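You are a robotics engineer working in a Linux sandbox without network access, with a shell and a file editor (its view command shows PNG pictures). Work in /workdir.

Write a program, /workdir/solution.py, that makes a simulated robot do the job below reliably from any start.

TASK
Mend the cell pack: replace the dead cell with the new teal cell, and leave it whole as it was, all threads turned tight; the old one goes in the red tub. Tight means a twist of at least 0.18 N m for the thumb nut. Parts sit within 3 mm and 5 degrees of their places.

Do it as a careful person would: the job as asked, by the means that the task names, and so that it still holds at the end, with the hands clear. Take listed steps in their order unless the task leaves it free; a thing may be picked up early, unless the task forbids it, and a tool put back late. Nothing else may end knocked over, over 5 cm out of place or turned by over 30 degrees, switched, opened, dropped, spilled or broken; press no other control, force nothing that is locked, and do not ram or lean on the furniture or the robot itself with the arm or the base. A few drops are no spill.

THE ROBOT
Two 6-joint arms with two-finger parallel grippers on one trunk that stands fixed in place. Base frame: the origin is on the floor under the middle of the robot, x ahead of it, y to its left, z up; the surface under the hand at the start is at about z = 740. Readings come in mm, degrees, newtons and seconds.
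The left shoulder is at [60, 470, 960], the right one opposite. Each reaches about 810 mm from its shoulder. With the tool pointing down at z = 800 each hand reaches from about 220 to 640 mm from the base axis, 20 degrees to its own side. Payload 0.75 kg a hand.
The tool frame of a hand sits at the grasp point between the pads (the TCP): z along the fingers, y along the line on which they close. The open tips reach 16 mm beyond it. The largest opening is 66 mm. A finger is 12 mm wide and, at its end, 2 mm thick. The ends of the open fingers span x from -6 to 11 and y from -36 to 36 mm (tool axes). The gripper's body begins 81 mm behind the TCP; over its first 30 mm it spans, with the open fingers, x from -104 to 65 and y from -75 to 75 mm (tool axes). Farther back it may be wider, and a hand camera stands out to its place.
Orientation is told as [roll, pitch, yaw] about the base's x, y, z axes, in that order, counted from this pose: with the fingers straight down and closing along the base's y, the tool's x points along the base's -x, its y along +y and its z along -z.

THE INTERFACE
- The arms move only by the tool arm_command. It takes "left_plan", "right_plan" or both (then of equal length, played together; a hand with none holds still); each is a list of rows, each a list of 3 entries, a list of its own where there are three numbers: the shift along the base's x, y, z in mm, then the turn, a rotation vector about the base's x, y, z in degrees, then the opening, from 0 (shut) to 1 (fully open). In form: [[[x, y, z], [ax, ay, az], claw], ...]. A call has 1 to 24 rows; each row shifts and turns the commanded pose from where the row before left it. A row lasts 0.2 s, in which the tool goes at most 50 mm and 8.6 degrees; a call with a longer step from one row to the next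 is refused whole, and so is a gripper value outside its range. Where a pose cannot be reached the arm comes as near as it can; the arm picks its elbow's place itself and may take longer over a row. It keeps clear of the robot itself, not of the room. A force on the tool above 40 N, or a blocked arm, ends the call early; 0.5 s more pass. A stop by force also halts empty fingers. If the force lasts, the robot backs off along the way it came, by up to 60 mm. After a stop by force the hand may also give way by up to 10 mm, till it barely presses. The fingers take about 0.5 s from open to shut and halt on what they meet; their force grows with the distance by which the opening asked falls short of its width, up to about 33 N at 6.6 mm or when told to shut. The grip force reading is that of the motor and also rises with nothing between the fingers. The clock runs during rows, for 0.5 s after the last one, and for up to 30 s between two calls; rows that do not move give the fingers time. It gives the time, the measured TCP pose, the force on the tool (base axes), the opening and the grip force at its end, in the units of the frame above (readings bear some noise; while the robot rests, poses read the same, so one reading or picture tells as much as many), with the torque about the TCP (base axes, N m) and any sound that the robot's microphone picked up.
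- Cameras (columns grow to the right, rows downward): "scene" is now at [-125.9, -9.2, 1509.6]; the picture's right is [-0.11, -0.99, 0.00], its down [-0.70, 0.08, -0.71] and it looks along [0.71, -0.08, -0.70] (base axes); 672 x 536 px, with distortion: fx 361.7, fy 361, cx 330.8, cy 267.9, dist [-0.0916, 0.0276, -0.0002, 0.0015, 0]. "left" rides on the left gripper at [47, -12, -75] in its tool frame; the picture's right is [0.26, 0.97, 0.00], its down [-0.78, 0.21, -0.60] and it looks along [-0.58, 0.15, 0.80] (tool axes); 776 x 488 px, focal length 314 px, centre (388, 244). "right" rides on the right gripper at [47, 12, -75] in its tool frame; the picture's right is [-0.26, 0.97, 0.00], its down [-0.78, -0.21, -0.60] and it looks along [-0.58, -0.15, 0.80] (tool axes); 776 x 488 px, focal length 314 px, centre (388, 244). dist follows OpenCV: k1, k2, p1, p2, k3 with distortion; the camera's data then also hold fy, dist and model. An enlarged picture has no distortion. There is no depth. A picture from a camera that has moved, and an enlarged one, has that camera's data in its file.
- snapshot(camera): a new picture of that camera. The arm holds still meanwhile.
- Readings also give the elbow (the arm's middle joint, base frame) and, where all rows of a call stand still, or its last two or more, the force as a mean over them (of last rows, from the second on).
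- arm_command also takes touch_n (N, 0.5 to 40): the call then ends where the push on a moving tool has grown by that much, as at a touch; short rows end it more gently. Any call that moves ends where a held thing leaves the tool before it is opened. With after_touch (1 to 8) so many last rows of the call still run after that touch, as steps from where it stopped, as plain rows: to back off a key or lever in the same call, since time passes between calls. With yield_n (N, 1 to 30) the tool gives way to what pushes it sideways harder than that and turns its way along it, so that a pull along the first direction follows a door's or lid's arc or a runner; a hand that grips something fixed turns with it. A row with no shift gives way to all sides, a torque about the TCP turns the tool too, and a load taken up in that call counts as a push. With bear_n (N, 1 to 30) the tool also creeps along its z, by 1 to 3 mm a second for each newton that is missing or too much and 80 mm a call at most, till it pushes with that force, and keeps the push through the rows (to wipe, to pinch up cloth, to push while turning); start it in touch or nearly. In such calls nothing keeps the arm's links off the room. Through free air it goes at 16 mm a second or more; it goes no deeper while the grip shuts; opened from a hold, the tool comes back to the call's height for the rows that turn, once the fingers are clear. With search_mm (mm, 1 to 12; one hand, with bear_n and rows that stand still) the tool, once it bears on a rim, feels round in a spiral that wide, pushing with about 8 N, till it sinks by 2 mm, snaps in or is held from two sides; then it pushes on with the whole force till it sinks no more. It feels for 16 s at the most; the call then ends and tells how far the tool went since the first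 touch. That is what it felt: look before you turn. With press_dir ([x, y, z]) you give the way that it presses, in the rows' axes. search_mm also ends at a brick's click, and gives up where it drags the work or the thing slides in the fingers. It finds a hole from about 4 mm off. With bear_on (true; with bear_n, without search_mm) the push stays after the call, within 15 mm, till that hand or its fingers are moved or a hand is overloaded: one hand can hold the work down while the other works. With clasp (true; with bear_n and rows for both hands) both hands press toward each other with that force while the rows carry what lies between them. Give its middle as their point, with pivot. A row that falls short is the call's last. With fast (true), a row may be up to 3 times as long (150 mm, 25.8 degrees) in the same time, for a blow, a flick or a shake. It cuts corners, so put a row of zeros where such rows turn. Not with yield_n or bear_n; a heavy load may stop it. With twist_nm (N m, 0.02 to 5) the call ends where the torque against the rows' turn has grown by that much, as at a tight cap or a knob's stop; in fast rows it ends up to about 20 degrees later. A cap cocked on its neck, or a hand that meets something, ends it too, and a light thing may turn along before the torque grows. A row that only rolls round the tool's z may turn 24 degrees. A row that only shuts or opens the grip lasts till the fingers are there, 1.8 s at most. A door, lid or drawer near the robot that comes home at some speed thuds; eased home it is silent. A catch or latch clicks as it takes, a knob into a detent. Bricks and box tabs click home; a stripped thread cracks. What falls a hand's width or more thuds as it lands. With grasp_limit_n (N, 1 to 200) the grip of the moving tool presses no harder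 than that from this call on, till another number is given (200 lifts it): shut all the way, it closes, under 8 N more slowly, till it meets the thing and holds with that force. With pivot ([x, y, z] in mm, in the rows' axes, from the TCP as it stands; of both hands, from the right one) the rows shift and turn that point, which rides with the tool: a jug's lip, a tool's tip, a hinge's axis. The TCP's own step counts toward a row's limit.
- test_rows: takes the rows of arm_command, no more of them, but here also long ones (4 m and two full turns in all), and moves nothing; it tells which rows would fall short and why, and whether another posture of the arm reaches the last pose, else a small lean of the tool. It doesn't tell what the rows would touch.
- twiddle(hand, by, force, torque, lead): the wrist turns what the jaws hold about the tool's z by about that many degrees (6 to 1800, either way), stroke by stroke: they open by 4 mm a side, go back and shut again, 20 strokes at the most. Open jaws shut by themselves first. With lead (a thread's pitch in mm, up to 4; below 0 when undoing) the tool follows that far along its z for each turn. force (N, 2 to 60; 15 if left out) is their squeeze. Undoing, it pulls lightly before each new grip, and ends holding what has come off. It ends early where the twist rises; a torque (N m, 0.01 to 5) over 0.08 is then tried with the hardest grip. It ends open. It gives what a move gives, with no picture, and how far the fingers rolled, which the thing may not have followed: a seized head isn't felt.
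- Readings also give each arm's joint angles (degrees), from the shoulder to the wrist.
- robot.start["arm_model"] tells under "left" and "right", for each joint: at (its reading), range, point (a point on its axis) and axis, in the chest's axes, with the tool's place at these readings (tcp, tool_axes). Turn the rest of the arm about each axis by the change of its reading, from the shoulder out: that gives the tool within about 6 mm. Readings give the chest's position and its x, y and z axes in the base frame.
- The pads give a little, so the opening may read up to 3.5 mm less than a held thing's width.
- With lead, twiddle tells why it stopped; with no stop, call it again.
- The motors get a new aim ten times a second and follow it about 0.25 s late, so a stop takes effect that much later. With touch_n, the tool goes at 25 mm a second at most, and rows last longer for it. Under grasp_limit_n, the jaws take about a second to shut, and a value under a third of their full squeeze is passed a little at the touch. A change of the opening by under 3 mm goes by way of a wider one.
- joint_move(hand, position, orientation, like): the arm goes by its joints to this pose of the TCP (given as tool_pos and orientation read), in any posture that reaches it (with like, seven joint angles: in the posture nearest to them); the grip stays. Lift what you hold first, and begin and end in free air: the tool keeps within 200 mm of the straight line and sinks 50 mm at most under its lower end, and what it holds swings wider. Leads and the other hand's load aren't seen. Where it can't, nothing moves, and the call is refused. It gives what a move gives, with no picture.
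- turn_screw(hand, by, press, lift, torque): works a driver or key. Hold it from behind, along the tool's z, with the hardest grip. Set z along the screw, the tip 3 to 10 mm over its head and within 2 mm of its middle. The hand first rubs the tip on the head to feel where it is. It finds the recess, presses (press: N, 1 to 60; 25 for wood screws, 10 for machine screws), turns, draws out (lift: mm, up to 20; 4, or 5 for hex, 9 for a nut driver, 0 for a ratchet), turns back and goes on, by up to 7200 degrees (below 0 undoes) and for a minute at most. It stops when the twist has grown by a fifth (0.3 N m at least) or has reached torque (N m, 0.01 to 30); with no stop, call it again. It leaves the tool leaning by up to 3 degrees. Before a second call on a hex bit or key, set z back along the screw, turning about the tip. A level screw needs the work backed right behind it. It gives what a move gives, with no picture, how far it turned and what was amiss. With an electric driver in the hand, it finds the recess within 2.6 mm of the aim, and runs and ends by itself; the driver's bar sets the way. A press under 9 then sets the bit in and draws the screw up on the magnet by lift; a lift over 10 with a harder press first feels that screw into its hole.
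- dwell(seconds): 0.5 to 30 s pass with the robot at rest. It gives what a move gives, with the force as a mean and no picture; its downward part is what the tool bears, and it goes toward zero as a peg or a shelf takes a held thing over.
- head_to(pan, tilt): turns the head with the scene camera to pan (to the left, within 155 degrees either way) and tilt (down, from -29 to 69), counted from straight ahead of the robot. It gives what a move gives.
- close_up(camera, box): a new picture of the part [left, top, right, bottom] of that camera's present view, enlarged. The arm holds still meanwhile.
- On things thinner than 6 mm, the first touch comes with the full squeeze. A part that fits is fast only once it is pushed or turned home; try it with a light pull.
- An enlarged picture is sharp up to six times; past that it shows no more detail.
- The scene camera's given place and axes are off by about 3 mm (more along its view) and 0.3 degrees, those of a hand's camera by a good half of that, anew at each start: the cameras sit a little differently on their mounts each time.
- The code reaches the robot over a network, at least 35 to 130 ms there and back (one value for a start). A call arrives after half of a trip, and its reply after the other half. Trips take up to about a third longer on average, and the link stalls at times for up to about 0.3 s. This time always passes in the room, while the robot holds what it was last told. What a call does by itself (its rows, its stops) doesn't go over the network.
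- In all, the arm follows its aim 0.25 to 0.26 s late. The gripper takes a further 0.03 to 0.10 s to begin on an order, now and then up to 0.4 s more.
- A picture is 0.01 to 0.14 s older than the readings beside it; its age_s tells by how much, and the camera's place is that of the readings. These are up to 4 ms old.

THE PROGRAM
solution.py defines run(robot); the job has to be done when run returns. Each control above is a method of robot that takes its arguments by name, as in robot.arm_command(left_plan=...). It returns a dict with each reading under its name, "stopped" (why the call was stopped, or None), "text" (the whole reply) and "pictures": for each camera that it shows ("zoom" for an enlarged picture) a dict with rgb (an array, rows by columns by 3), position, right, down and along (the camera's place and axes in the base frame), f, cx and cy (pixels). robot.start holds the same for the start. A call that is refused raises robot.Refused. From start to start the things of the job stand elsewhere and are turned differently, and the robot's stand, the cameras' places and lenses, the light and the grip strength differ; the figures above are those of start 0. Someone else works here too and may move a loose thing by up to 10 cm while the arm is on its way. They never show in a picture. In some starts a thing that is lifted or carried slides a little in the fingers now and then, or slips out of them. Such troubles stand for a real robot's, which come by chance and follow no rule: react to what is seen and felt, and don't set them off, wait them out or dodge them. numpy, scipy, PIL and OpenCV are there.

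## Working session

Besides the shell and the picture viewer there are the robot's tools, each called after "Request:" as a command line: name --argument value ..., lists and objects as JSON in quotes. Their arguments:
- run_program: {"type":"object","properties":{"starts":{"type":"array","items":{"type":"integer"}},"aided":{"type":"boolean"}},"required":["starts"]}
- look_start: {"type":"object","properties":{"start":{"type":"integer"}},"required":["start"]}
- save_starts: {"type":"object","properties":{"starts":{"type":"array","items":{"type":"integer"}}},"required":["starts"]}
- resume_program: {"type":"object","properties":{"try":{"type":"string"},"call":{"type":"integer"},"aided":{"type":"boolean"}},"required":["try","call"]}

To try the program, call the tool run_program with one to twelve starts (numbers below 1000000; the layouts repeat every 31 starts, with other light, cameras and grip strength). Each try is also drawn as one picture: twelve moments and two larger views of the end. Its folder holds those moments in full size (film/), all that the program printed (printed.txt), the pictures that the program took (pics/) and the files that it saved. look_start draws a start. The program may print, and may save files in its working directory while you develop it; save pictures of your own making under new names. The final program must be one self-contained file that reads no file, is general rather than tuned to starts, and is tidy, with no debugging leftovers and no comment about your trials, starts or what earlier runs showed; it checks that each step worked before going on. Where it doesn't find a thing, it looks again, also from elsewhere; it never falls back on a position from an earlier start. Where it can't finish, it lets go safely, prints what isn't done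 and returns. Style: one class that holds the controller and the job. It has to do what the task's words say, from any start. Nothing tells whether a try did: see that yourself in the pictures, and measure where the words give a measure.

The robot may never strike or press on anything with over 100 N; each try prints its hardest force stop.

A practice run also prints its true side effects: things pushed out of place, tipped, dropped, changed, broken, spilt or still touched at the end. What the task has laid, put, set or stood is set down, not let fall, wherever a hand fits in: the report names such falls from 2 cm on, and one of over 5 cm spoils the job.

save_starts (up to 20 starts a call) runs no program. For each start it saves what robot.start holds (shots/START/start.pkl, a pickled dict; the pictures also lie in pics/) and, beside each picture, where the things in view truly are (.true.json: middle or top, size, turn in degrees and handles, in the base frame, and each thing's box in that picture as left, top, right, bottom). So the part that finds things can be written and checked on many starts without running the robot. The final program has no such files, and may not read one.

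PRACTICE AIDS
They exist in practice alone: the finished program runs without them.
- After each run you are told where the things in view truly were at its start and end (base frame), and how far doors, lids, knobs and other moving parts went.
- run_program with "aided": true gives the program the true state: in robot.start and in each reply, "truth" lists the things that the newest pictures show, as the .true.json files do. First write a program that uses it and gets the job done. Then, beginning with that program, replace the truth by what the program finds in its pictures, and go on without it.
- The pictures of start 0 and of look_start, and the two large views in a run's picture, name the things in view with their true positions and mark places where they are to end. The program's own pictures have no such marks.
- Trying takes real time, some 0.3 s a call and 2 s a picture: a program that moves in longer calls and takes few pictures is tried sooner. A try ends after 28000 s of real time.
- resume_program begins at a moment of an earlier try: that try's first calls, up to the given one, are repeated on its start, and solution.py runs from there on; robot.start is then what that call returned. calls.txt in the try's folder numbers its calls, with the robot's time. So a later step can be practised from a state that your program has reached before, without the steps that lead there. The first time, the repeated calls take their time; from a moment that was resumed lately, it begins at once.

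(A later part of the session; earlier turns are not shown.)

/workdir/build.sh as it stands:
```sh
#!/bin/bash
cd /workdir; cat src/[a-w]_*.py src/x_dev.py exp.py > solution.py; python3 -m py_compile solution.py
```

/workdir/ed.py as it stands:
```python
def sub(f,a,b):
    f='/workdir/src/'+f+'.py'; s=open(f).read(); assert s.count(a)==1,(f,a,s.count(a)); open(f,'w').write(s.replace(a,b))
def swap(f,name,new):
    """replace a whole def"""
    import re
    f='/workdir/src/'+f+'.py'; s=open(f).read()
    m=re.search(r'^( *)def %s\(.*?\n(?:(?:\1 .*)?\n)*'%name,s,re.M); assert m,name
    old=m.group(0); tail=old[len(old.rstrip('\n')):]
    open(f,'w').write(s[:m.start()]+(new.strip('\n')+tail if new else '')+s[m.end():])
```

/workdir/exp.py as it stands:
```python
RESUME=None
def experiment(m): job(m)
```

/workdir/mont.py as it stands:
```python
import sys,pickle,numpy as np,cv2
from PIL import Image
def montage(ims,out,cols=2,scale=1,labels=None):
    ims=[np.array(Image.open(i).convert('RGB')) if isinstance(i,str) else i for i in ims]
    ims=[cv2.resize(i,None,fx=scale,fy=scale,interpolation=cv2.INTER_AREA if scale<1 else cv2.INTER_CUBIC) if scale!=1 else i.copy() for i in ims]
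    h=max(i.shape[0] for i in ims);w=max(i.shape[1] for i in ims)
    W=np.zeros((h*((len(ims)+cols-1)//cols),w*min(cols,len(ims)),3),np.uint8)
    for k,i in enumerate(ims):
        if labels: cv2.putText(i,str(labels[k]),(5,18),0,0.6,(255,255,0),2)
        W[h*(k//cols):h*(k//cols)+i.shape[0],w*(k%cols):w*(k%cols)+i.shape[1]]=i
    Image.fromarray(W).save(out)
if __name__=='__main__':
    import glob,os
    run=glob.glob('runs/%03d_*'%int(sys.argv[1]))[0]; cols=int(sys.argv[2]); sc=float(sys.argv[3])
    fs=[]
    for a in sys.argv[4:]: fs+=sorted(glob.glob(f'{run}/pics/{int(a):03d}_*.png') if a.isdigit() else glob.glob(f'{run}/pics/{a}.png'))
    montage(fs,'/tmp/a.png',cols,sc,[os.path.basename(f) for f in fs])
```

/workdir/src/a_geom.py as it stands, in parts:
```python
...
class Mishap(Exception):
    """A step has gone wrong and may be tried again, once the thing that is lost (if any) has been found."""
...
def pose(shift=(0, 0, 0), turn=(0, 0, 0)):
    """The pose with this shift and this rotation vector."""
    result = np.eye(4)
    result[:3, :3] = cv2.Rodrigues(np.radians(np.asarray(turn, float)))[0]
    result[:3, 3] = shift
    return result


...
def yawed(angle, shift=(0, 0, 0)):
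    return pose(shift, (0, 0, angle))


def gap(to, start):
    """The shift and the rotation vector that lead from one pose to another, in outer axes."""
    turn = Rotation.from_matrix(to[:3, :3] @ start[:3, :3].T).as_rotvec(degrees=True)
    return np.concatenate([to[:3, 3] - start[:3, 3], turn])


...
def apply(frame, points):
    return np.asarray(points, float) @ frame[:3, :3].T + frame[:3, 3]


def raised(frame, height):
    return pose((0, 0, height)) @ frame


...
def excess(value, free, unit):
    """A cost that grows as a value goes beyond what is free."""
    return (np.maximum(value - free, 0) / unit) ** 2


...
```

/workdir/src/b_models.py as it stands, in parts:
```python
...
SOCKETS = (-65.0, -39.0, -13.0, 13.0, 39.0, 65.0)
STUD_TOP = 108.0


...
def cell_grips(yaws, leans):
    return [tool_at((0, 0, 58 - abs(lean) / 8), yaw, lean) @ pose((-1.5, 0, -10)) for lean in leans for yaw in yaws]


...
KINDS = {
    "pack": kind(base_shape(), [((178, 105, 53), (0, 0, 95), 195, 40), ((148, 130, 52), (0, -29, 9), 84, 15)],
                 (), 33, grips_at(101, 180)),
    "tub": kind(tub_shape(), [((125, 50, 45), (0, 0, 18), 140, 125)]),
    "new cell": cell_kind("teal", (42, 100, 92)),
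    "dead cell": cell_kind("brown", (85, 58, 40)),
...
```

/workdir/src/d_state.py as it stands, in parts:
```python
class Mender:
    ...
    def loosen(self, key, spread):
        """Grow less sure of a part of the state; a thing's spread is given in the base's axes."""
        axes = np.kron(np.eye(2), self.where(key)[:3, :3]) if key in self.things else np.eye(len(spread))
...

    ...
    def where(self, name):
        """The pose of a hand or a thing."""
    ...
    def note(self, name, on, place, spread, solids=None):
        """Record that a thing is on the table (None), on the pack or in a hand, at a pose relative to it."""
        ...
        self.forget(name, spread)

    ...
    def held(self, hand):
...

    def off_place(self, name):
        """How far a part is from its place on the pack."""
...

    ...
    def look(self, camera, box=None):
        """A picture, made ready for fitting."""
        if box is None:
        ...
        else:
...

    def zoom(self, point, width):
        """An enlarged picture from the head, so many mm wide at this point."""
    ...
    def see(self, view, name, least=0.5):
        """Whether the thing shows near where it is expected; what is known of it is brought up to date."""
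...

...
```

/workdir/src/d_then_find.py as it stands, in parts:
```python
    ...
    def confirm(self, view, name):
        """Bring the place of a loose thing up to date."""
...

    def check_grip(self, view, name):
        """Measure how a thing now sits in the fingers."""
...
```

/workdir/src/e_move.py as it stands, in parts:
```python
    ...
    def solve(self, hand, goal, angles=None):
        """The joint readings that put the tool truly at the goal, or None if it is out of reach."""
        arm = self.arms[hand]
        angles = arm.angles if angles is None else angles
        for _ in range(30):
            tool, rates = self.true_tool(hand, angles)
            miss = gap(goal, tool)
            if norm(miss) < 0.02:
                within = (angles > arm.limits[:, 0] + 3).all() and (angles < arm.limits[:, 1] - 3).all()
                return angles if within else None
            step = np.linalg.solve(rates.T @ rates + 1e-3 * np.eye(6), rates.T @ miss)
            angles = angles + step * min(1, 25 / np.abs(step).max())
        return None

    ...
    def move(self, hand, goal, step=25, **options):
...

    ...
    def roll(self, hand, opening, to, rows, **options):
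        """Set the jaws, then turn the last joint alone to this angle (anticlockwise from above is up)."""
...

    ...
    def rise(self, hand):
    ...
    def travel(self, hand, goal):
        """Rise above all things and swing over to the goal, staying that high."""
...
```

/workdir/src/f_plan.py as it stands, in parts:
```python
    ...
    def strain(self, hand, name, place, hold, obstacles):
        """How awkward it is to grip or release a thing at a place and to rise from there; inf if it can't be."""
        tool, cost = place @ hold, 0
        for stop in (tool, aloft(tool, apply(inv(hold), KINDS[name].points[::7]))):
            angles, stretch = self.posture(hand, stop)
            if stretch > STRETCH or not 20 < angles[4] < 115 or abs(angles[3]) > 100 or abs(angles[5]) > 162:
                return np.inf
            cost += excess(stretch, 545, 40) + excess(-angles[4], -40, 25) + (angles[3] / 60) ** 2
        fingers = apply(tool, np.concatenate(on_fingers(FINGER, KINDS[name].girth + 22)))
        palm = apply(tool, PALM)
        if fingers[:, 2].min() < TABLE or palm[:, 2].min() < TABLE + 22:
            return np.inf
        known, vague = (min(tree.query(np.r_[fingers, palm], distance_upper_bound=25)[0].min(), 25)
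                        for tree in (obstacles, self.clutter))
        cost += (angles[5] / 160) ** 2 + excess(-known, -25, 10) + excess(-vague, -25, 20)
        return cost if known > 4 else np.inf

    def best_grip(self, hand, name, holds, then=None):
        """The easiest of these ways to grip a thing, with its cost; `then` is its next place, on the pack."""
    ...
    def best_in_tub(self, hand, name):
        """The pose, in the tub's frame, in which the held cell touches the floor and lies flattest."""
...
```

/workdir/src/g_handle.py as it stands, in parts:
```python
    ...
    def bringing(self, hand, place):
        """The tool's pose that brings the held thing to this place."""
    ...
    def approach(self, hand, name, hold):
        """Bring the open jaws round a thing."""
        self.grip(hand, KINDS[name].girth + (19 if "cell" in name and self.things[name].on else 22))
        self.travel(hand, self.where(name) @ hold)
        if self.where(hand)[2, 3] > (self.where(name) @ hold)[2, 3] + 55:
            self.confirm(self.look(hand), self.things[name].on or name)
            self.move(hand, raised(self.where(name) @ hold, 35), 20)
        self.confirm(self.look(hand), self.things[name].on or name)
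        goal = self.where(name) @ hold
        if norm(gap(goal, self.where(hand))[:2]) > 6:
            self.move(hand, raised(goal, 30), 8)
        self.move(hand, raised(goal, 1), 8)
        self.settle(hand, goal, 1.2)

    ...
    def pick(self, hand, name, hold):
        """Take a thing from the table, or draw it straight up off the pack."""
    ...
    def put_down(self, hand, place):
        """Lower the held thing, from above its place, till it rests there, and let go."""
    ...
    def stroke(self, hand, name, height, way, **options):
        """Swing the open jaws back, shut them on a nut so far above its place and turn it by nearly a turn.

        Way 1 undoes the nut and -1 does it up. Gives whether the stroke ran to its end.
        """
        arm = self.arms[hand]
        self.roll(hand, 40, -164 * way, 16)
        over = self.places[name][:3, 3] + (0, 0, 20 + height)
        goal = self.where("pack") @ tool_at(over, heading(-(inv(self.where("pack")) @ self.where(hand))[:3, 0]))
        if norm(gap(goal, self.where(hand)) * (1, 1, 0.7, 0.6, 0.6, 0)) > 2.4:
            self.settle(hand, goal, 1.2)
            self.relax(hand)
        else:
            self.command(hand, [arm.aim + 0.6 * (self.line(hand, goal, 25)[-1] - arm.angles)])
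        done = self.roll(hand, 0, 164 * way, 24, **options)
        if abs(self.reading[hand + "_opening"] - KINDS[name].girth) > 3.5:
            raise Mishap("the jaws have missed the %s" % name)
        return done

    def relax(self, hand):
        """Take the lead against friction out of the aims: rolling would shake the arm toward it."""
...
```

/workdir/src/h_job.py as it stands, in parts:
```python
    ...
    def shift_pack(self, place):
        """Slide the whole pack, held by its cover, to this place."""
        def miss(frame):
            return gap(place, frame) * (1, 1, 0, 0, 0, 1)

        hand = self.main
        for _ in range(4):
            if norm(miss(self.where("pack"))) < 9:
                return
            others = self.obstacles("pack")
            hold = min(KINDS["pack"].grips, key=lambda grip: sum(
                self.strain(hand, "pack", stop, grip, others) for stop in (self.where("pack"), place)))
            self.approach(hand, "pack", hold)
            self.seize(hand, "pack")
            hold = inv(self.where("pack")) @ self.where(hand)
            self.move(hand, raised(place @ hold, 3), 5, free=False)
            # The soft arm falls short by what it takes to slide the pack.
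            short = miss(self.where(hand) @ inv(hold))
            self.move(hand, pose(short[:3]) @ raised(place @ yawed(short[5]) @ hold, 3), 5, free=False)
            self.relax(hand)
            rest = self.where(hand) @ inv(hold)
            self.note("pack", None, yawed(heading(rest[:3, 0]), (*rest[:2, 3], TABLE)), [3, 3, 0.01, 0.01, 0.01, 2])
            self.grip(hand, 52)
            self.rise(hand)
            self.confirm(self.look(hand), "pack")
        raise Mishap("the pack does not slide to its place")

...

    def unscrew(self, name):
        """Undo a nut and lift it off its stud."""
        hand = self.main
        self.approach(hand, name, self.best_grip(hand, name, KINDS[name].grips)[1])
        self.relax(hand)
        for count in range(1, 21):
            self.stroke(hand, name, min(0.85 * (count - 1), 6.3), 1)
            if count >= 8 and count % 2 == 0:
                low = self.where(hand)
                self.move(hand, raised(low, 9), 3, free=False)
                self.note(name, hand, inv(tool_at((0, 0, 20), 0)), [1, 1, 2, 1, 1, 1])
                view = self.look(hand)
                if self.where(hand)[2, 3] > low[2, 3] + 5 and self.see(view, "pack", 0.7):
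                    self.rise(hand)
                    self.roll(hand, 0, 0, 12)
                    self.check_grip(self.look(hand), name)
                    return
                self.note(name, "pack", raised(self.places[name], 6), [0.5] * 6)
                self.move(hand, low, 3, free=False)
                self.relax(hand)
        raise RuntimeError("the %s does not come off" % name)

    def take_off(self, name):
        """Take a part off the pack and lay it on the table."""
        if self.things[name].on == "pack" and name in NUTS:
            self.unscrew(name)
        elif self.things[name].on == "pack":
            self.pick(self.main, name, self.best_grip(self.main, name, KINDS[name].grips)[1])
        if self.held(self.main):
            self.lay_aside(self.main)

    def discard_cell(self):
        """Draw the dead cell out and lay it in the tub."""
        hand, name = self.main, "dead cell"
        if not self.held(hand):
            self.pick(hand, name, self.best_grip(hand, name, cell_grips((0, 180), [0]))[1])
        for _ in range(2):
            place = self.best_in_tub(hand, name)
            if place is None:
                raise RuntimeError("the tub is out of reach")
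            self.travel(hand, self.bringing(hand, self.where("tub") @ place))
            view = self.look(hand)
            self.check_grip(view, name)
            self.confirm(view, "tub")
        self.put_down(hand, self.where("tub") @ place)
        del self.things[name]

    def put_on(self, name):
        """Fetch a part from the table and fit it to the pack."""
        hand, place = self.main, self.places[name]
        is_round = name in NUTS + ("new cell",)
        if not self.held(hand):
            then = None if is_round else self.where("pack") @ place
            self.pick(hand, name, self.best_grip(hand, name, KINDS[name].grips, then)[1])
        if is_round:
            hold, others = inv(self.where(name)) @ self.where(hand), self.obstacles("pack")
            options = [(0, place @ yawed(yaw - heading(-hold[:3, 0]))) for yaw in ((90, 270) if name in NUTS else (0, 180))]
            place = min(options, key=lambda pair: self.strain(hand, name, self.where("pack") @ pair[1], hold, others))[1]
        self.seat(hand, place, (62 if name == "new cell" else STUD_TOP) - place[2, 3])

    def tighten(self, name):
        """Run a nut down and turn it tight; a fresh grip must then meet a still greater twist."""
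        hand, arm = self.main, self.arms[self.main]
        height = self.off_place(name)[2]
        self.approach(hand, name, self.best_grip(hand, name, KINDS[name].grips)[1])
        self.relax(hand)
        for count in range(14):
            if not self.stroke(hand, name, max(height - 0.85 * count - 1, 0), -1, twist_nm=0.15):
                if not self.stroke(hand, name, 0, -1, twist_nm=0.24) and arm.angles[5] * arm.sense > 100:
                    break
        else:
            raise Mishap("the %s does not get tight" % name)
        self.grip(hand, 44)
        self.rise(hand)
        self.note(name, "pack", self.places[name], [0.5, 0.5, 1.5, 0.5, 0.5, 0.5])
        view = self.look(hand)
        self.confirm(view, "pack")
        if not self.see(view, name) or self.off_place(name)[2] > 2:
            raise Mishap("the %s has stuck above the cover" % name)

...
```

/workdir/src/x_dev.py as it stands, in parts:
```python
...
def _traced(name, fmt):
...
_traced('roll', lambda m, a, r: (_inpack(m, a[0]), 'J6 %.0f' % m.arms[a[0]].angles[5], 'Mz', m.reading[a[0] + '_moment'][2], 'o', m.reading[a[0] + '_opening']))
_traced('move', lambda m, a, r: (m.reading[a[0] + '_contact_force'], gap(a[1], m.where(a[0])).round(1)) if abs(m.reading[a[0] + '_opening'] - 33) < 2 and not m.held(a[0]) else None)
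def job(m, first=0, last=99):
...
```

Request:
run_program --starts '[0,1,5,29]' --aided true

```text
start 0: the program ran to its end; ended at 631 s after 334 calls; force stops 0; side effects: pack base is still touched; picture: runs/024_start0/film.png
truly, at the start (base frame, mm): cell pack base middle [522.0, 136.0, 794.0], turned -93.0 degrees; teal cell middle [526.0, 201.0, 785.0], turned -93.0 degrees; teal cell middle [524.0, 175.0, 785.0], turned -93.0 degrees; teal cell middle [523.0, 149.0, 785.0], turned -93.0 degrees; teal cell middle [671.0, -154.0, 772.0], turned 57.0 degrees; teal cell middle [520.0, 97.0, 785.0], turned -93.0 degrees; teal cell middle [518.0, 71.0, 785.0], turned -93.0 degrees; cell spacer middle [522.0, 136.0, 805.0], turned -93.0 degrees; charge board middle [521.0, 136.0, 823.0], turned -93.0 degrees; pack cover middle [522.0, 136.0, 832.0], turned -93.0 degrees; thumb nut middle [528.0, 231.0, 844.0], turned -93.0 degrees; thumb nut middle [516.0, 40.0, 844.0], turned -93.0 degrees; dead cell middle [521.0, 123.0, 785.0], turned -93.0 degrees; red tub top [531.0, -73.0, 744.0], turned -9.0 degrees; reject tub middle [531.0, -73.0, 757.0], turned -9.0 degrees; turbine casing middle [412.0, 425.0, 762.0], turned 180.0 degrees
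truly, at the end (base frame, mm): cell pack base middle [447.0, 197.0, 794.0], turned -94.0 degrees; teal cell middle [452.0, 261.0, 786.0], turned -94.0 degrees; teal cell middle [450.0, 235.0, 786.0], turned -94.0 degrees; teal cell middle [448.0, 209.0, 786.0], turned -93.0 degrees; teal cell middle [350.0, 119.0, 772.0], turned 89.0 degrees; teal cell middle [444.0, 158.0, 786.0], turned -94.0 degrees; teal cell middle [442.0, 132.0, 786.0], turned -95.0 degrees; cell spacer middle [447.0, 197.0, 805.0], turned -95.0 degrees; charge board middle [446.0, 197.0, 823.0], turned -95.0 degrees; pack cover middle [447.0, 197.0, 833.0], turned -95.0 degrees; thumb nut middle [350.0, 55.0, 747.0], turned 112.0 degrees; thumb nut middle [475.0, 40.0, 747.0], turned 28.0 degrees; dead cell middle [446.0, 184.0, 786.0], turned -94.0 degrees; red tub top [531.0, -74.0, 744.0], turned -9.0 degrees; reject tub middle [531.0, -74.0, 757.0], turned -9.0 degrees; turbine casing middle [412.0, 425.0, 762.0], turned 180.0 degrees
EXC RuntimeError('the jaws have missed the second nut')

start 1: the program ran to its end; ended at 545 s after 253 calls; force stops 0; side effects: pack cell dead is still touched; picture: runs/024_start1/film.png
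truly, at the start (base frame, mm): cell pack base middle [591.0, 226.0, 794.0], turned -75.0 degrees; teal cell middle [574.0, 289.0, 785.0], turned -75.0 degrees; teal cell middle [580.0, 264.0, 785.0], turned -75.0 degrees; teal cell middle [587.0, 239.0, 785.0], turned -75.0 degrees; teal cell middle [515.0, -68.0, 772.0], turned -140.0 degrees; teal cell middle [601.0, 188.0, 785.0], turned -75.0 degrees; teal cell middle [608.0, 163.0, 785.0], turned -75.0 degrees; cell spacer middle [591.0, 226.0, 805.0], turned -75.0 degrees; charge board middle [590.0, 226.0, 823.0], turned -75.0 degrees; pack cover middle [591.0, 226.0, 832.0], turned -75.0 degrees; thumb nut middle [565.0, 319.0, 844.0], turned -75.0 degrees; thumb nut middle [616.0, 134.0, 844.0], turned -75.0 degrees; dead cell middle [594.0, 214.0, 785.0], turned -75.0 degrees; red tub top [432.0, -28.0, 744.0], turned -90.0 degrees; reject tub middle [432.0, -28.0, 757.0], turned -90.0 degrees; cell holder middle [587.0, -28.0, 750.0], turned -90.0 degrees
truly, at the end (base frame, mm): cell pack base middle [489.0, 295.0, 794.0], turned -75.0 degrees; teal cell middle [472.0, 357.0, 785.0], turned -75.0 degrees; teal cell middle [479.0, 332.0, 785.0], turned -75.0 degrees; teal cell middle [486.0, 307.0, 785.0], turned -75.0 degrees; teal cell middle [348.0, 84.0, 772.0], turned -85.0 degrees; teal cell middle [499.0, 257.0, 785.0], turned -75.0 degrees; teal cell middle [506.0, 232.0, 785.0], turned -75.0 degrees; cell spacer middle [489.0, 295.0, 805.0], turned -75.0 degrees; charge board middle [424.0, 115.0, 745.0], turned -15.0 degrees; pack cover middle [530.0, 474.0, 744.0], turned 0.0 degrees; thumb nut middle [381.0, 250.0, 747.0], turned 157.0 degrees; thumb nut middle [397.0, 174.0, 747.0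], turned 172.0 degrees; dead cell middle [426.0, -42.0, 900.0], turned -94.0 degrees; red tub top [432.0, -28.0, 744.0], turned -90.0 degrees; reject tub middle [432.0, -28.0, 757.0], turned -90.0 degrees; cell holder middle [587.0, -28.0, 750.0], turned -90.0 degrees
EXC RuntimeError('the tub is not where it was')

start 5: the program ran to its end; ended at 463 s after 193 calls; force stops 0; side effects: pack base is still touched; picture: runs/024_start5/film.png
truly, at the start (base frame, mm): cell pack base middle [475.0, 215.0, 794.0], turned -106.0 degrees; teal cell middle [494.0, 278.0, 785.0], turned -106.0 degrees; teal cell middle [486.0, 253.0, 785.0], turned -106.0 degrees; teal cell middle [479.0, 228.0, 785.0], turned -106.0 degrees; teal cell middle [639.0, 115.0, 772.0], turned 174.0 degrees; teal cell middle [464.0, 178.0, 785.0], turned -106.0 degrees; teal cell middle [457.0, 153.0, 785.0], turned -106.0 degrees; cell spacer middle [475.0, 215.0, 805.0], turned -106.0 degrees; charge board middle [475.0, 216.0, 823.0], turned -106.0 degrees; pack cover middle [475.0, 215.0, 832.0], turned -106.0 degrees; thumb nut middle [502.0, 308.0, 844.0], turned -106.0 degrees; thumb nut middle [449.0, 123.0, 844.0], turned -106.0 degrees; dead cell middle [472.0, 203.0, 785.0], turned -106.0 degrees; red tub top [432.0, -28.0, 744.0], turned -90.0 degrees; reject tub middle [432.0, -28.0, 757.0], turned -90.0 degrees; cell holder middle [587.0, -28.0, 750.0], turned -90.0 degrees
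truly, at the end (base frame, mm): cell pack base middle [477.0, 213.0, 794.0], turned -107.0 degrees; teal cell middle [496.0, 275.0, 785.0], turned -107.0 degrees; teal cell middle [488.0, 250.0, 786.0], turned -107.0 degrees; teal cell middle [481.0, 225.0, 785.0], turned -107.0 degrees; teal cell middle [352.0, 172.0, 772.0], turned -85.0 degrees; teal cell middle [466.0, 176.0, 785.0], turned -107.0 degrees; teal cell middle [458.0, 151.0, 785.0], turned -107.0 degrees; cell spacer middle [477.0, 213.0, 805.0], turned -107.0 degrees; charge board middle [477.0, 213.0, 823.0], turned -107.0 degrees; pack cover middle [477.0, 213.0, 832.0], turned -107.0 degrees; thumb nut middle [445.0, 575.0, 753.0], turned -106.0 degrees; thumb nut middle [449.0, 121.0, 844.0], turned -107.0 degrees; dead cell middle [473.0, 201.0, 785.0], turned -107.0 degrees; red tub top [432.0, -28.0, 744.0], turned -90.0 degrees; leaflet middle [786.0, 323.0, 873.0], turned -96.0 degrees; turbine cover middle [577.0, 615.0, 751.0], turned 0.0 degrees
EXC RuntimeError('the jaws have missed the first nut')

start 29: the program ran to its end; ended at 620 s after 307 calls; force stops 0; side effects: pack cell dead is still touched; picture: runs/024_start29/film.png
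truly, at the start (base frame, mm): cell pack base middle [421.0, 50.0, 794.0], turned -57.0 degrees; teal cell middle [386.0, 104.0, 785.0], turned -57.0 degrees; teal cell middle [400.0, 83.0, 785.0], turned -57.0 degrees; teal cell middle [414.0, 61.0, 785.0], turned -57.0 degrees; teal cell middle [531.0, -105.0, 772.0], turned 59.0 degrees; teal cell middle [442.0, 17.0, 785.0], turned -57.0 degrees; teal cell middle [456.0, -5.0, 785.0], turned -57.0 degrees; cell spacer middle [421.0, 50.0, 805.0], turned -57.0 degrees; charge board middle [421.0, 49.0, 823.0], turned -57.0 degrees; pack cover middle [421.0, 50.0, 832.0], turned -57.0 degrees; thumb nut middle [369.0, 130.0, 844.0], turned -57.0 degrees; thumb nut middle [473.0, -31.0, 844.0], turned -57.0 degrees; dead cell middle [428.0, 39.0, 785.0], turned -57.0 degrees; red tub top [382.0, -228.0, 744.0], turned -90.0 degrees; reject tub middle [382.0, -228.0, 757.0], turned -90.0 degrees; cell holder middle [537.0, -228.0, 750.0], turned -90.0 degrees
truly, at the end (base frame, mm): cell pack base middle [371.0, 156.0, 794.0], turned -57.0 degrees; teal cell middle [304.0, 41.0, 772.0], turned 85.0 degrees; cell spacer middle [370.0, 155.0, 805.0], turned -57.0 degrees; charge board middle [364.0, 323.0, 745.0], turned 30.0 degrees; pack cover middle [528.0, 250.0, 744.0], turned -60.0 degrees; thumb nut middle [453.0, 248.0, 747.0], turned -82.0 degrees; dead cell middle [382.0, -227.0, 795.0], turned -65.0 degrees; red tub top [382.0, -228.0, 744.0], turned -90.0 degrees; reject tub middle [382.0, -228.0, 757.0], turned -90.0 degrees; cell holder middle [537.0, -228.0, 750.0], turned -90.0 degrees; leaflet middle [718.0, -84.0, 873.0], turned -93.0 degrees; processor cooler middle [477.0, -695.0, 757.0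], turned -90.0 degrees
EXC RuntimeError('the left hand cannot reach its goal')
```

```bash
cd /workdir; cat > br <<'E'
#!/bin/bash
# br RUN : brief digest of all starts
for d in /workdir/runs/$(printf %03d $1)_start*; do echo "== ${d##*/}"; awk '/^MARK/{m=$0} /^  !|trying again|Error|Mishap|^cpu/{if(m)print m; m=""; print}' $d/log.txt | grep -v "torque grew" | sed 's/  */ /g' | cut -c1-${W:-150} | awk '/^MARK/{m=$0;next} {if(m)print m; m=""; print}' | head -${N:-14}; done
E
chmod +x br; ./br 24
```

```text
== 024_start0
MARK 5 take off the second nut 147 t 285.0
 ! 214 arm_command None ['heard: thud']
the jaws have missed the second nut; trying again
 ! 249 arm_command stopped in row 13 (left hand): the held thing left the tool; the commanded pose is now the measured one []
the left arm was stopped in row 13 (left hand): the held thing left the tool; the commanded pose is now the measured one; trying again
 ! 271 arm_command stopped in row 10 (left hand): the held thing left the tool; the commanded pose is now the measured one []
the left arm was stopped in row 10 (left hand): the held thing left the tool; the commanded pose is now the measured one; trying again
 ! 287 arm_command stopped in row 8 (left hand): the held thing left the tool; the commanded pose is now the measured one []
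the left arm was stopped in row 8 (left hand): the held thing left the tool; the commanded pose is now the measured one; trying again
the jaws have missed the second nut; trying again
the jaws have missed the second nut; trying again
 raise RuntimeError(str(mishap))
RuntimeError: the jaws have missed the second nut
MARK end 334 t 630.6
== 024_start1
MARK 8 put the dead cell in the tub 205 t 442.8
the tub is not where it was; trying again
the tub is not where it was; trying again
the tub is not where it was; trying again
the tub is not where it was; trying again
the tub is not where it was; trying again
the tub is not where it was; trying again
 raise RuntimeError(str(mishap))
RuntimeError: the tub is not where it was
MARK end 253 t 545.1
cpu 67.097018573
== 024_start29
MARK 8 put the dead cell in the tub 241 t 486.0
the left hand cannot reach its goal; trying again
the tub is not where it was; trying again
the tub is not where it was; trying again
the tub is not where it was; trying again
the tub is not where it was; trying again
the left hand cannot reach its goal; trying again
 raise RuntimeError(str(mishap))
RuntimeError: the left hand cannot reach its goal
MARK end 307 t 619.6
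cpu 61.842454709
== 024_start5
MARK 4 take off the first nut 35 t 95.2
 ! 79 arm_command stopped in row 10 (left hand): the held thing left the tool; the commanded pose is now the measured one []
the left arm was stopped in row 10 (left hand): the held thing left the tool; the commanded pose is now the measured one; trying again
 ! 119 arm_command None ['heard: thud']
the jaws have missed the first nut; trying again
the jaws have missed the first nut; trying again
 ! 163 arm_command stopped in row 6 (left hand): the held thing left the tool; the commanded pose is now the measured one []
the left arm was stopped in row 6 (left hand): the held thing left the tool; the commanded pose is now the measured one; trying again
the jaws have missed the first nut; trying again
the jaws have missed the first nut; trying again
 raise RuntimeError(str(mishap))
RuntimeError: the jaws have missed the first nut
MARK end 193 t 463.0
cpu 54.467947262
```

```bash
cd /workdir && W=130 ./lg 24_5 | sed -n '/^MARK 4/,$p' | head -100 | cut -c1-110
```

```text
MARK 4 take off the first nut 35 t 95.2
 fit 39 left pack 494 0.94 [-0.4 -0.5 -0.3 -0.1 0. -0.]
 settle 40 4 [-0.7 -0.5 -3.1] [-0.4 0.1 -0.5 1.2 0.2 0.3]
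 approach 44 left first nut [503. 309. 857.] yaw -17 lean 1 [17. 29. 87. 8. 63. 1.] 0.7s
 roll 46 [-96.7 -0.4 118.4] J6 -164 Mz 0.03 o 39.8 0.0s
 roll 48 [-95.5 0.5 119.9] J6 163 Mz 0.01 o 23.5 0.0s
 roll 49 [-95.6 1.3 121.1] J6 -163 Mz 0.08 o 39.7 0.0s
 settle 49 2 [-1.2 0.8 -3.3] [-0.5 0.1 -0.2 0.5 -0.6 -0.]
 roll 53 [-96.1 0. 120.8] J6 163 Mz 0.0 o 23.8 0.0s
 roll 54 [-95.7 0.9 121.7] J6 -163 Mz 0.08 o 39.6 0.0s
 roll 56 [-95.1 1.8 122.4] J6 164 Mz -0.03 o 23.4 0.0s
 roll 57 [-96.7 0.9 121.8] J6 -163 Mz 0.04 o 39.7 0.0s
 roll 59 [-95.5 1.7 122.2] J6 164 Mz -0.02 o 23.5 0.0s
 roll 60 [-96. 0.4 120.3] J6 -164 Mz 0.0 o 39.6 0.0s
 roll 62 [-95.8 0.6 121.6] J6 163 Mz 0.01 o 23.6 0.0s
 roll 63 [-96.6 0.7 121.7] J6 -164 Mz 0.07 o 39.9 0.0s
 roll 65 [-95.9 1.1 123.] J6 164 Mz 0.01 o 23.9 0.0s
 roll 66 [-95.8 0.1 122.2] J6 -164 Mz 0.04 o 39.8 0.0s
 roll 68 [-95.7 0.4 123.1] J6 163 Mz -0.07 o 24.4 0.0s
 roll 69 [-96.1 1. 121.9] J6 -163 Mz 0.04 o 40.2 0.0s
 roll 71 [-96. 0. 122.] J6 163 Mz 0.0 o 24.2 0.0s
 fit 73 left pack 388 0.68 [-0.6 -0.6 -0. -0. 0. -0.1]
 roll 76 [-96.5 2. 128.4] J6 -164 Mz 0.04 o 40.0 0.0s
 settle 76 1 [-2. 0.1 -5.1] [-0.8 0.2 1.2 -0.6 -1.4 0.1]
 ! 79 arm_command stopped in row 10 (left hand): the held thing left the tool; the commanded pose is now the m
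the left arm was stopped in row 10 (left hand): the held thing left the tool; the commanded pose is now the me
 fit 84 left pack 527 0.92 [1.5 1.1 -0.1 -0. 0. 0.1]
 settle 85 0 [0.1 -0. 0.5] [0.1 -0. 0.5 0.4 -0.1 0.4]
 approach 85 left first nut [503. 307. 862.] yaw -17 lean 0 [17. 29. 86. 7. 64. 1.] 0.5s
 roll 87 [-96.3 1.2 120.6] J6 -164 Mz 0.0 o 40.0 0.0s
 settle 87 3 [-1.2 0. -3.6] [-0.8 0.4 -1.2 -0.5 0.8 0.2]
 roll 92 [-94.6 1.5 118.5] J6 163 Mz -0.01 o 23.5 0.0s
 roll 93 [-96.4 2.2 121.] J6 -164 Mz 0.04 o 39.6 0.0s
 settle 93 1 [-2.2 0.3 -3.1] [0.1 0.5 0. -1.2 1.2 -0.2]
 roll 96 [-95. 0.5 117.9] J6 163 Mz 0.01 o 23.6 0.0s
 roll 97 [-95.4 0.9 120.5] J6 -163 Mz -0.02 o 39.4 0.0s
 roll 99 [-95.9 -0.6 120.] J6 163 Mz -0.02 o 23.9 0.0s
 roll 100 [-95.3 0.9 120.6] J6 -164 Mz -0.04 o 39.8 0.0s
 roll 102 [-96.4 -1.7 120.1] J6 163 Mz 0.02 o 23.8 0.0s
 roll 103 [-95. 1.1 121.1] J6 -164 Mz -0.07 o 39.7 0.0s
 roll 105 [-96. 0.5 120.4] J6 163 Mz 0.01 o 24.1 0.0s
 roll 106 [-96. 0.9 121.4] J6 -163 Mz 0.07 o 40.2 0.0s
 roll 108 [-95.8 0.5 121.1] J6 163 Mz -0.07 o 23.8 0.0s
 roll 109 [-96.3 0.4 121.5] J6 -164 Mz 0.06 o 40.1 0.0s
 roll 111 [-96.1 -0.1 121.1] J6 163 Mz 0.03 o 24.2 0.0s
 roll 112 [-96.1 -0.1 122.2] J6 -163 Mz 0.02 o 40.1 0.0s
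 roll 114 [-96. -0.7 121.9] J6 163 Mz 0.0 o 24.3 0.0s
 fit 116 left pack 390 0.68 [0.2 -0.7 0.2 0. -0. -0.1]
 ! 119 arm_command None ['heard: thud']
 roll 119 [-95.2 5.3 127.3] J6 -163 Mz -0.01 o 39.8 0.0s
 settle 119 1 [-4.8 2.3 -4.] [-0.1 0.6 0.2 -0.6 1.1 -0.1]
 roll 122 [-95. 1.6 123.8] J6 163 Mz -0.03 o 0.0 0.0s
the jaws have missed the first nut; trying again
 fit 128 left pack 464 0.84 [0.3 -0.1 -0.1 -0.1 0. -0.3]
 settle 129 5 [1.3 0.5 0.8] [-0.2 0.4 0.5 0.6 -0.5 0.4]
 approach 134 left first nut [503. 306. 862.] yaw -17 lean 1 [17. 30. 85. 8. 65. 1.] 1.2s
 roll 136 [-96.5 1.9 121.9] J6 -164 Mz 0.0 o 39.9 0.0s
 settle 136 4 [-2. 0.1 -4.9] [-0.2 0.8 0.7 -1. -0.1 0.1]
 roll 142 [-96.2 -1.3 116.4] J6 163 Mz -0.06 o 5.7 0.0s
the jaws have missed the first nut; trying again
 fit 148 left pack 464 0.84 [-0.2 0.7 -0. -0. -0. -0.1]
 settle 149 6 [1.3 1.4 -0.8] [1.1 0.2 1. 0.4 -0.7 0.1]
 approach 155 left first nut [503. 307. 861.] yaw -17 lean 1 [17. 30. 85. 8. 65. 1.] 1.2s
 roll 157 [-96.1 2.1 122.7] J6 -164 Mz -0.01 o 40.2 0.0s
 settle 157 4 [-2. 0.5 -5.7] [-1. 1. 0.4 -0.9 -0.2 0.3]
 ! 163 arm_command stopped in row 6 (left hand): the held thing left the tool; the commanded pose is now the m
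the left arm was stopped in row 6 (left hand): the held thing left the tool; the commanded pose is now the mea
 fit 168 left pack 466 0.83 [0.4 -1. -0. -0. 0. 0.5]
 settle 169 2 [1.7 0.9 1.9] [0.3 0.6 0.2 0.7 1.2 0.5]
 approach 171 left first nut [502. 306. 862.] yaw -17 lean 1 [18. 29. 87. 7. 63. 2.] 1.2s
 roll 173 [-96.7 -0.6 122.9] J6 -165 Mz 0.02 o 39.9 0.0s
 settle 173 4 [0.4 -0.8 -5.9] [0.6 0.6 0.3 -1.3 0.8 0.]
 roll 179 [-95.9 -2.6 116.6] J6 163 Mz -0.05 o 5.1 0.0s
the jaws have missed the first nut; trying again
 fit 185 left pack 471 0.84 [-0.1 -0.3 -0.2 -0. 0. -0.]
 settle 186 1 [0.8 1.5 -0.6] [0.7 0.7 -0.4 0.6 0.3 -0.]
 approach 187 left first nut [501. 306. 862.] yaw -17 lean 1 [18. 29. 87. 7. 64. 2.] 1.2s
 roll 189 [-95.1 0.9 125.4] J6 -165 Mz 0.03 o 40.2 0.0s
 settle 189 2 [-0.6 1.1 -8.4] [0. 0.9 0.6 -1.6 -0.7 -0.4]
 roll 193 [-97.1 0.1 118.5] J6 162 Mz -0.06 o 5.3 0.0s
the jaws have missed the first nut; trying again
Traceback (most recent call last):
 File "solution.py", line 1597, in run
 try: experiment(m)
 ~~~~~~~~~~^^^
 File "solution.py", line 1602, in experiment
 def experiment(m): job(m)
 ~~~^^^
 File "solution.py", line 1590, in job
 if first <= i < last: m.mark_step(i, text); m.persist(*step)
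 ~~~~~~~~~^^^^^^^
 File "solution.py", line 1486, in persist
 raise RuntimeError(str(mishap))
RuntimeError: the jaws have missed the first nut
MARK end 193 t 463.0
cpu 54.467947262
```

```bash
cd /workdir && for s in 0 1 29; do W=130 ./lg 24_$s | sed -n '/^MARK 2/,/^MARK 3/p' | grep "move\|best\|fit" | tail -5; done; W=130 ./lg 24_1 | sed -n '/^MARK 8/,$p' | head -18;  W=130 ./lg 24_29 | sed -n '/^MARK 8/,$p' | head -18
```

```text
 best_for_pack 18 [-70. 70. 0. 0. 0. 0.] 0.6s
 fit 21 left pack 576 0.97 [0.1 -0.2 -0.2 0. -0.1 0.2]
 move 25 [17.2, -15.5, -1.7] [-1.3 3.2 2.8 0.2 0. -0.] 0.1s
 move 26 [15.8, -15.1, 0.0] [-0.1 4.3 2.5 0.3 0.1 0.2] 0.0s
 fit 30 left pack 552 0.99 [-0.2 0.1 -0. -0. 0. 0.2]
 best_for_pack 18 [-100. 70. 0. 0. 0. 0.] 0.6s
 fit 21 left pack 572 0.99 [0.5 -0. -0.2 0. -0. 0.1]
 move 26 [19.9, -11.8, 1.3] [-1.8 4.2 2.9 0.5 0.2 0.3] 0.1s
 move 27 [18.8, -11.8, 0.3] [0.5 5.5 3. 0.5 -0.2 0.4] 0.0s
 fit 31 left pack 549 0.99 [-1.2 0.2 -0.2 0. 0. 0.3]
 best_for_pack 18 [-50. 110. 0. 0. 0. 0.] 1.0s
 fit 21 left pack 569 1.00 [1. -0.4 0. 0.1 -0.1 -0.]
 move 27 [13.0, -16.0, -2.8] [0.7 4.3 3.4 0.4 -0.3 0.6] 0.1s
 move 28 [10.4, -15.8, -4.8] [2.1 6.6 3.4 0.4 -0.4 0.9] 0.0s
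 fit 32 left pack 571 1.00 [-0. 0.9 -0.5 -0. -0. -0.1]
MARK 8 put the dead cell in the tub 205 t 442.8
 fit 209 left pack 388 0.91 [-0.1 0.1 -0.1 -0.1 0. -0.]
 fit 211 left pack 487 0.93 [-0.2 0.2 -0.1 -0. -0. -0.]
 settle 212 0 [-0.8 0.6 0.7] [-0.8 0.6 0.7 -0. -0.1 0.2]
 approach 212 left dead cell [494. 280. 820.] yaw -75 lean 0 [24. 34. 87. 0. 59. -55.] 0.8s
 seize 213 16.7 33.2 0.0s
 fit 216 left dead cell 70 0.96 [0.9 -0.3 -0.2 -0.5 -0.9 0.]
 best_in_tub 216 [-38. 2. 11.] yaw -183 lean 49 2.1s
 fit 218 left dead cell 80 1.00 [-0.5 0.2 0.1 0.2 0.4 0.]
 fit 218 left tub None
 fit 218 left tub None
the tub is not where it was; trying again
 fit 223 scene tub 689 1.00 [1.3 0.6 0.1 -0.1 -0. -0.1]
 fit 223 scene tub 334 0.43 [-9.2 8.7 0.4 0. 0.1 -0.2]
 fit 223 scene tub 689 1.00 [1.3 0.6 0.1 -0.1 -0. -0.1]
 best_in_tub 223 [-38. 2. 11.] yaw -183 lean 49 2.2s
 fit 225 left dead cell 80 1.00 [-0.1 0. 0.1 0. 0.1 0.]
 fit 225 left tub None
MARK 8 put the dead cell in the tub 241 t 486.0
 fit 245 left pack 389 0.86 [0.2 0.6 -0. -0.1 -0. 0.]
 fit 247 left pack 440 0.83 [-0. -0.3 0.1 -0.1 -0. -0.]
 settle 248 0 [0.7 0.4 -0.1] [0.7 0.4 -0.1 -0. -0.2 0.2]
 approach 248 left dead cell [379. 144. 821.] yaw -57 lean 0 [44. 31. 92. 3. 58. -14.] 1.6s
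 seize 249 16.9 33.3 0.0s
 fit 252 left dead cell 54 0.93 [0.9 -0.9 0.1 0.2 -0.5 0.]
 best_in_tub 252 [-29. -8. 11.] yaw -165 lean 55 1.3s
 fit 254 left dead cell 63 0.84 [0.2 0.7 -0.2 0.6 -0.1 0.]
 fit 254 left tub 19 1.00 [0.3 1.2 -0.6 0.1 -0.1 -0.2]
 best_in_tub 254 [-29. -8. 11.] yaw -164 lean 55 0.9s
 fit 256 left dead cell 61 0.81 [0. 0.1 -0.1 0.1 0. 0.]
 fit 256 left tub 28 1.00 [-0.5 -0.2 0.1 -0. 0. -0.]
 fit 258 left dead cell 49 0.65 [-0.4 0. -0.1 -0. 0.4 0.]
the left hand cannot reach its goal; trying again
 best_in_tub 259 [-29. -9. 11.] yaw -164 lean 54 1.0s
 fit 261 left dead cell 63 0.84 [0.4 -0.2 0. -0.2 -0.3 0.]
 fit 261 left tub 12 1.00 [-0.1 0. 0. -0. 0. -0.]
```

```bash
cd /workdir && grep -h -A3 "roll.* 16[34] .*o 2" runs/024_start{0,1,29}/log.txt | grep "fit.*pack"; python3 -c "
from mont import *
import glob
g=lambda p:sorted(glob.glob(p))[0]
montage([g('runs/024_start5/fits/0073_pack*'),g('runs/024_start5/fits/0084_pack*'),g('runs/024_start29/fits/0247_pack*'),g('runs/024_start29/fits/0258_*')],'/tmp/a.png',2,1)"
```

```text
  fit 136 left pack 339 0.74 [ 0.3  0.7  0.3  0.1 -0.1 -0.1]
  fit 211 left pack 45 0.43 [ 0.4 -0.2 -0.1 -0.  -0.  -0. ]
  fit 92 left pack 306 0.79 [-0.6  0.5  0.1  0.1 -0.  -0.2]
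  fit 157 left pack 67 0.79 [ 0.5 -0.6 -0.  -0.  -0.  -0. ]
  fit 92 left pack 130 0.94 [-1.6 -0.6 -0.3 -0.   0.2  0. ]
  fit 193 left pack 377 0.85 [ 1.1  0.2 -0.4  0.1 -0.1  0.3]
```

View /tmp/a.png

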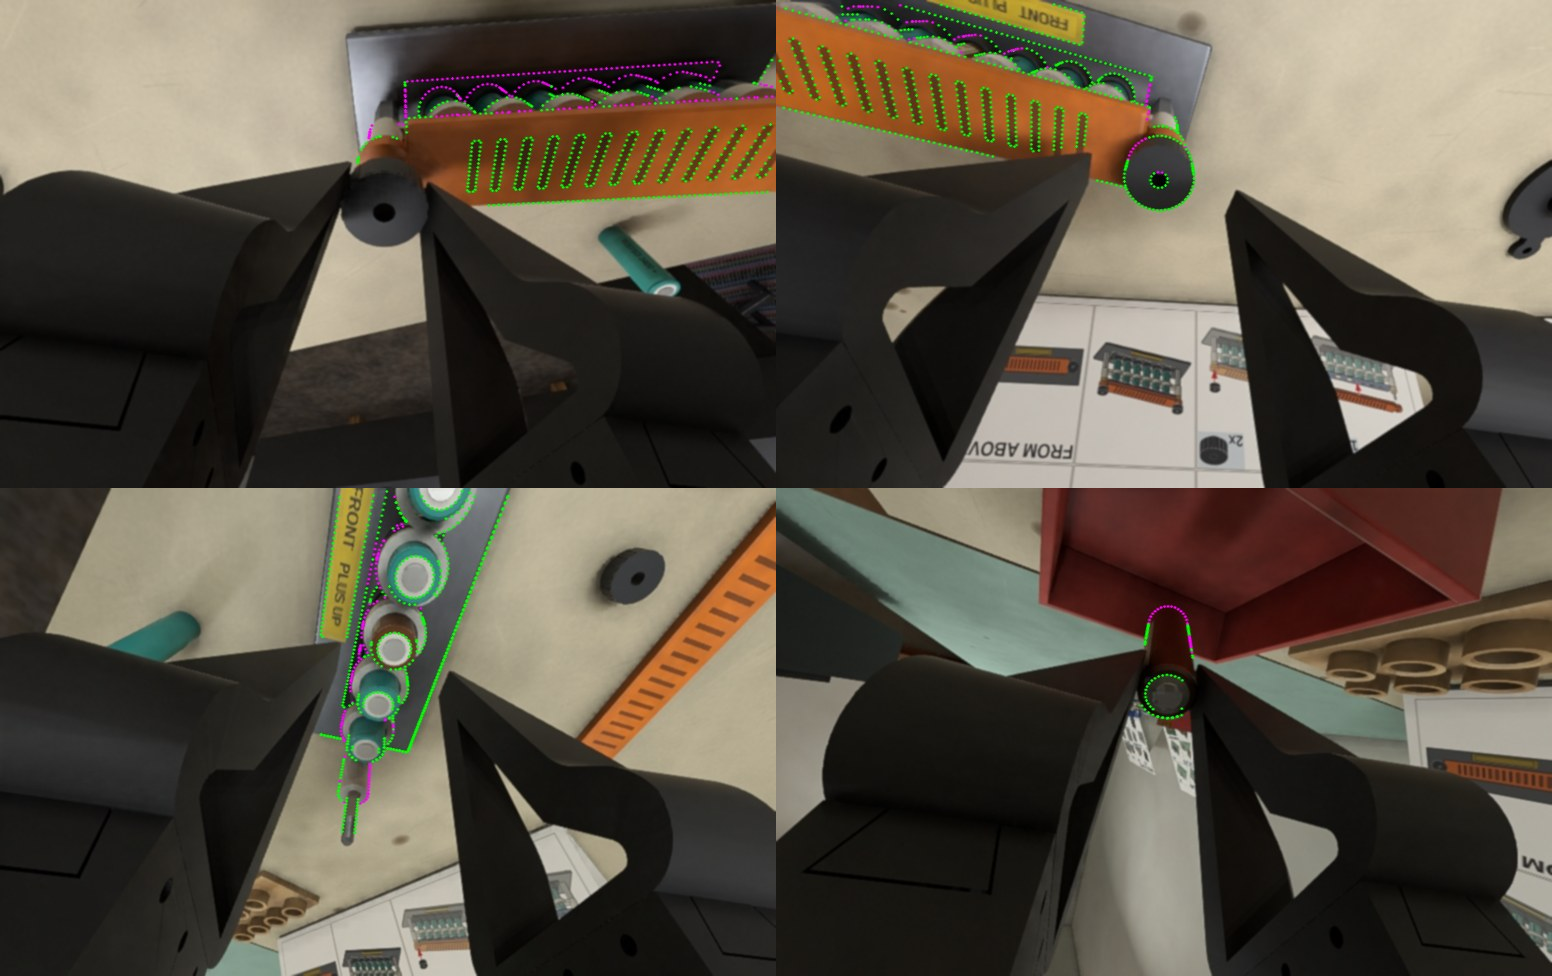

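```bash
cd /workdir && nproc && python3 - <<'E'
from ed import *
sub('h_job','''            # The soft arm falls short by what it takes to slide the pack.
            short = miss(self.where(hand) @ inv(hold))
            self.move(hand, pose(short[:3]) @ raised(place @ yawed(short[5]) @ hold, 3), 5, free=False)
''','')
sub('h_job','''        def miss(frame):
            return gap(place, frame) * (1, 1, 0, 0, 0, 1)

''','')
sub('h_job','norm(miss(self.where("pack"))) < 9','norm(gap(place, self.where("pack"))) < 10')
swap('h_job','unscrew','''
    def unscrew(self, name):
        """Undo a nut and lift it off its stud, watching that the pack stays behind."""
        def stud():
            return apply(self.where("pack"), self.places[name][:3, 3])

        hand = self.main
        height = self.reach_for_nut(name)
        for count in range(max(round((THREAD + 0.9 - height) / STROKE), 2)):
            self.stroke(hand, name, min(height + STROKE * count, THREAD - 1), 1)
        self.confirm(self.zoom(stud(), 400), "pack")
        low, before = self.where(hand), stud()
        self.move(hand, raised(low, 10), 2.5, free=False)
        self.loosen("pack", [2, 2, 0, 0, 0, 1])
        stays = self.see(self.zoom(stud(), 400), "pack") and norm(stud() - before) < 1.5
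        if not stays or self.where(hand)[2, 3] < low[2, 3] + 4:
            self.move(hand, raised(low, -3), 2.5, free=False)
            raise Mishap("the %s is still on its thread" % name)
        self.note(name, hand, inv(KINDS[name].grips[0]), [1] * 6)
        self.rise(hand)
        self.roll(hand, 0, 0, 12)
        self.check_grip(self.look(hand), name)

    def reach_for_nut(self, name):
        """Bring the open jaws round a nut on its stud; gives how far it is above its place."""
        self.loosen(name, [0.3, 0.3, 2, 0, 0, 0])
        self.approach(self.main, name, self.best_grip(self.main, name, KINDS[name].grips)[1])
        self.relax(self.main)
        return self.off_place(name)[2]
''')
sub('h_job','''        height = self.off_place(name)[2]
        self.approach(hand, name, self.best_grip(hand, name, KINDS[name].grips)[1])
        self.relax(hand)
''','''        height = self.reach_for_nut(name)
''')
sub('h_job','height - 0.85 * count - 1','height - STROKE * count - 1')
sub('b_models','''STUD_TOP = 108.0
''','''STUD_TOP, SPACER_TOP = 108.0, 62.0
THREAD = 6.4     # a nut comes free when it has risen so far
STROKE = 0.91    # and it rises so far in one stroke of the wrist
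''')
sub('h_job','(62 if name','(SPACER_TOP if name')
sub('g_handle','(0, 0, 20 + height)','(0, 0, 19.5 + height)')
sub('g_handle','''        self.confirm(self.look(hand), self.things[name].on or name)
        goal =''','''        view = self.look(hand)
        self.confirm(view, self.things[name].on or name)
        if self.things[name].on and not self.see(view, name, 0.4):
            raise Mishap("the %s is not where it was" % name, name)
        goal =''')
swap('h_job','discard_cell','''
    def discard_cell(self):
        """Draw the dead cell out and lay it in the tub."""
        hand, name = self.main, "dead cell"
        if not self.held(hand):
            self.pick(hand, name, self.best_grip(hand, name, cell_grips((0, 180), [0]))[1])
        for _ in range(2):
            self.confirm(self.zoom(self.where("tub")[:3, 3], 330), "tub")
            place = self.best_in_tub(hand, name)
            if place is None:
                raise RuntimeError("the tub is out of reach")
            self.travel(hand, self.bringing(hand, self.where("tub") @ place))
        self.put_down(hand, self.where("tub") @ place)
        del self.things[name]
        self.rise(hand)
        self.zoom(self.where("tub")[:3, 3], 330)
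''')
sub('e_move','(angles > arm.limits[:, 0] + 3).all() and (angles < arm.limits[:, 1] - 3).all()','(angles > arm.limits[:, 0] + 1).all() and (angles < arm.limits[:, 1] - 1).all()')
sub('f_plan','''                return np.inf
            cost += excess(stretch''','''                return np.inf
            if angles[1] > 60 and self.solve(hand, raised(stop, -15), angles) is None:
                return np.inf
            cost += excess(angles[1], 60, 7)
            cost += excess(stretch''')
sub('x_dev',"_traced('move'","0 and _traced('move'")
E
./build.sh
```

```text
2
```

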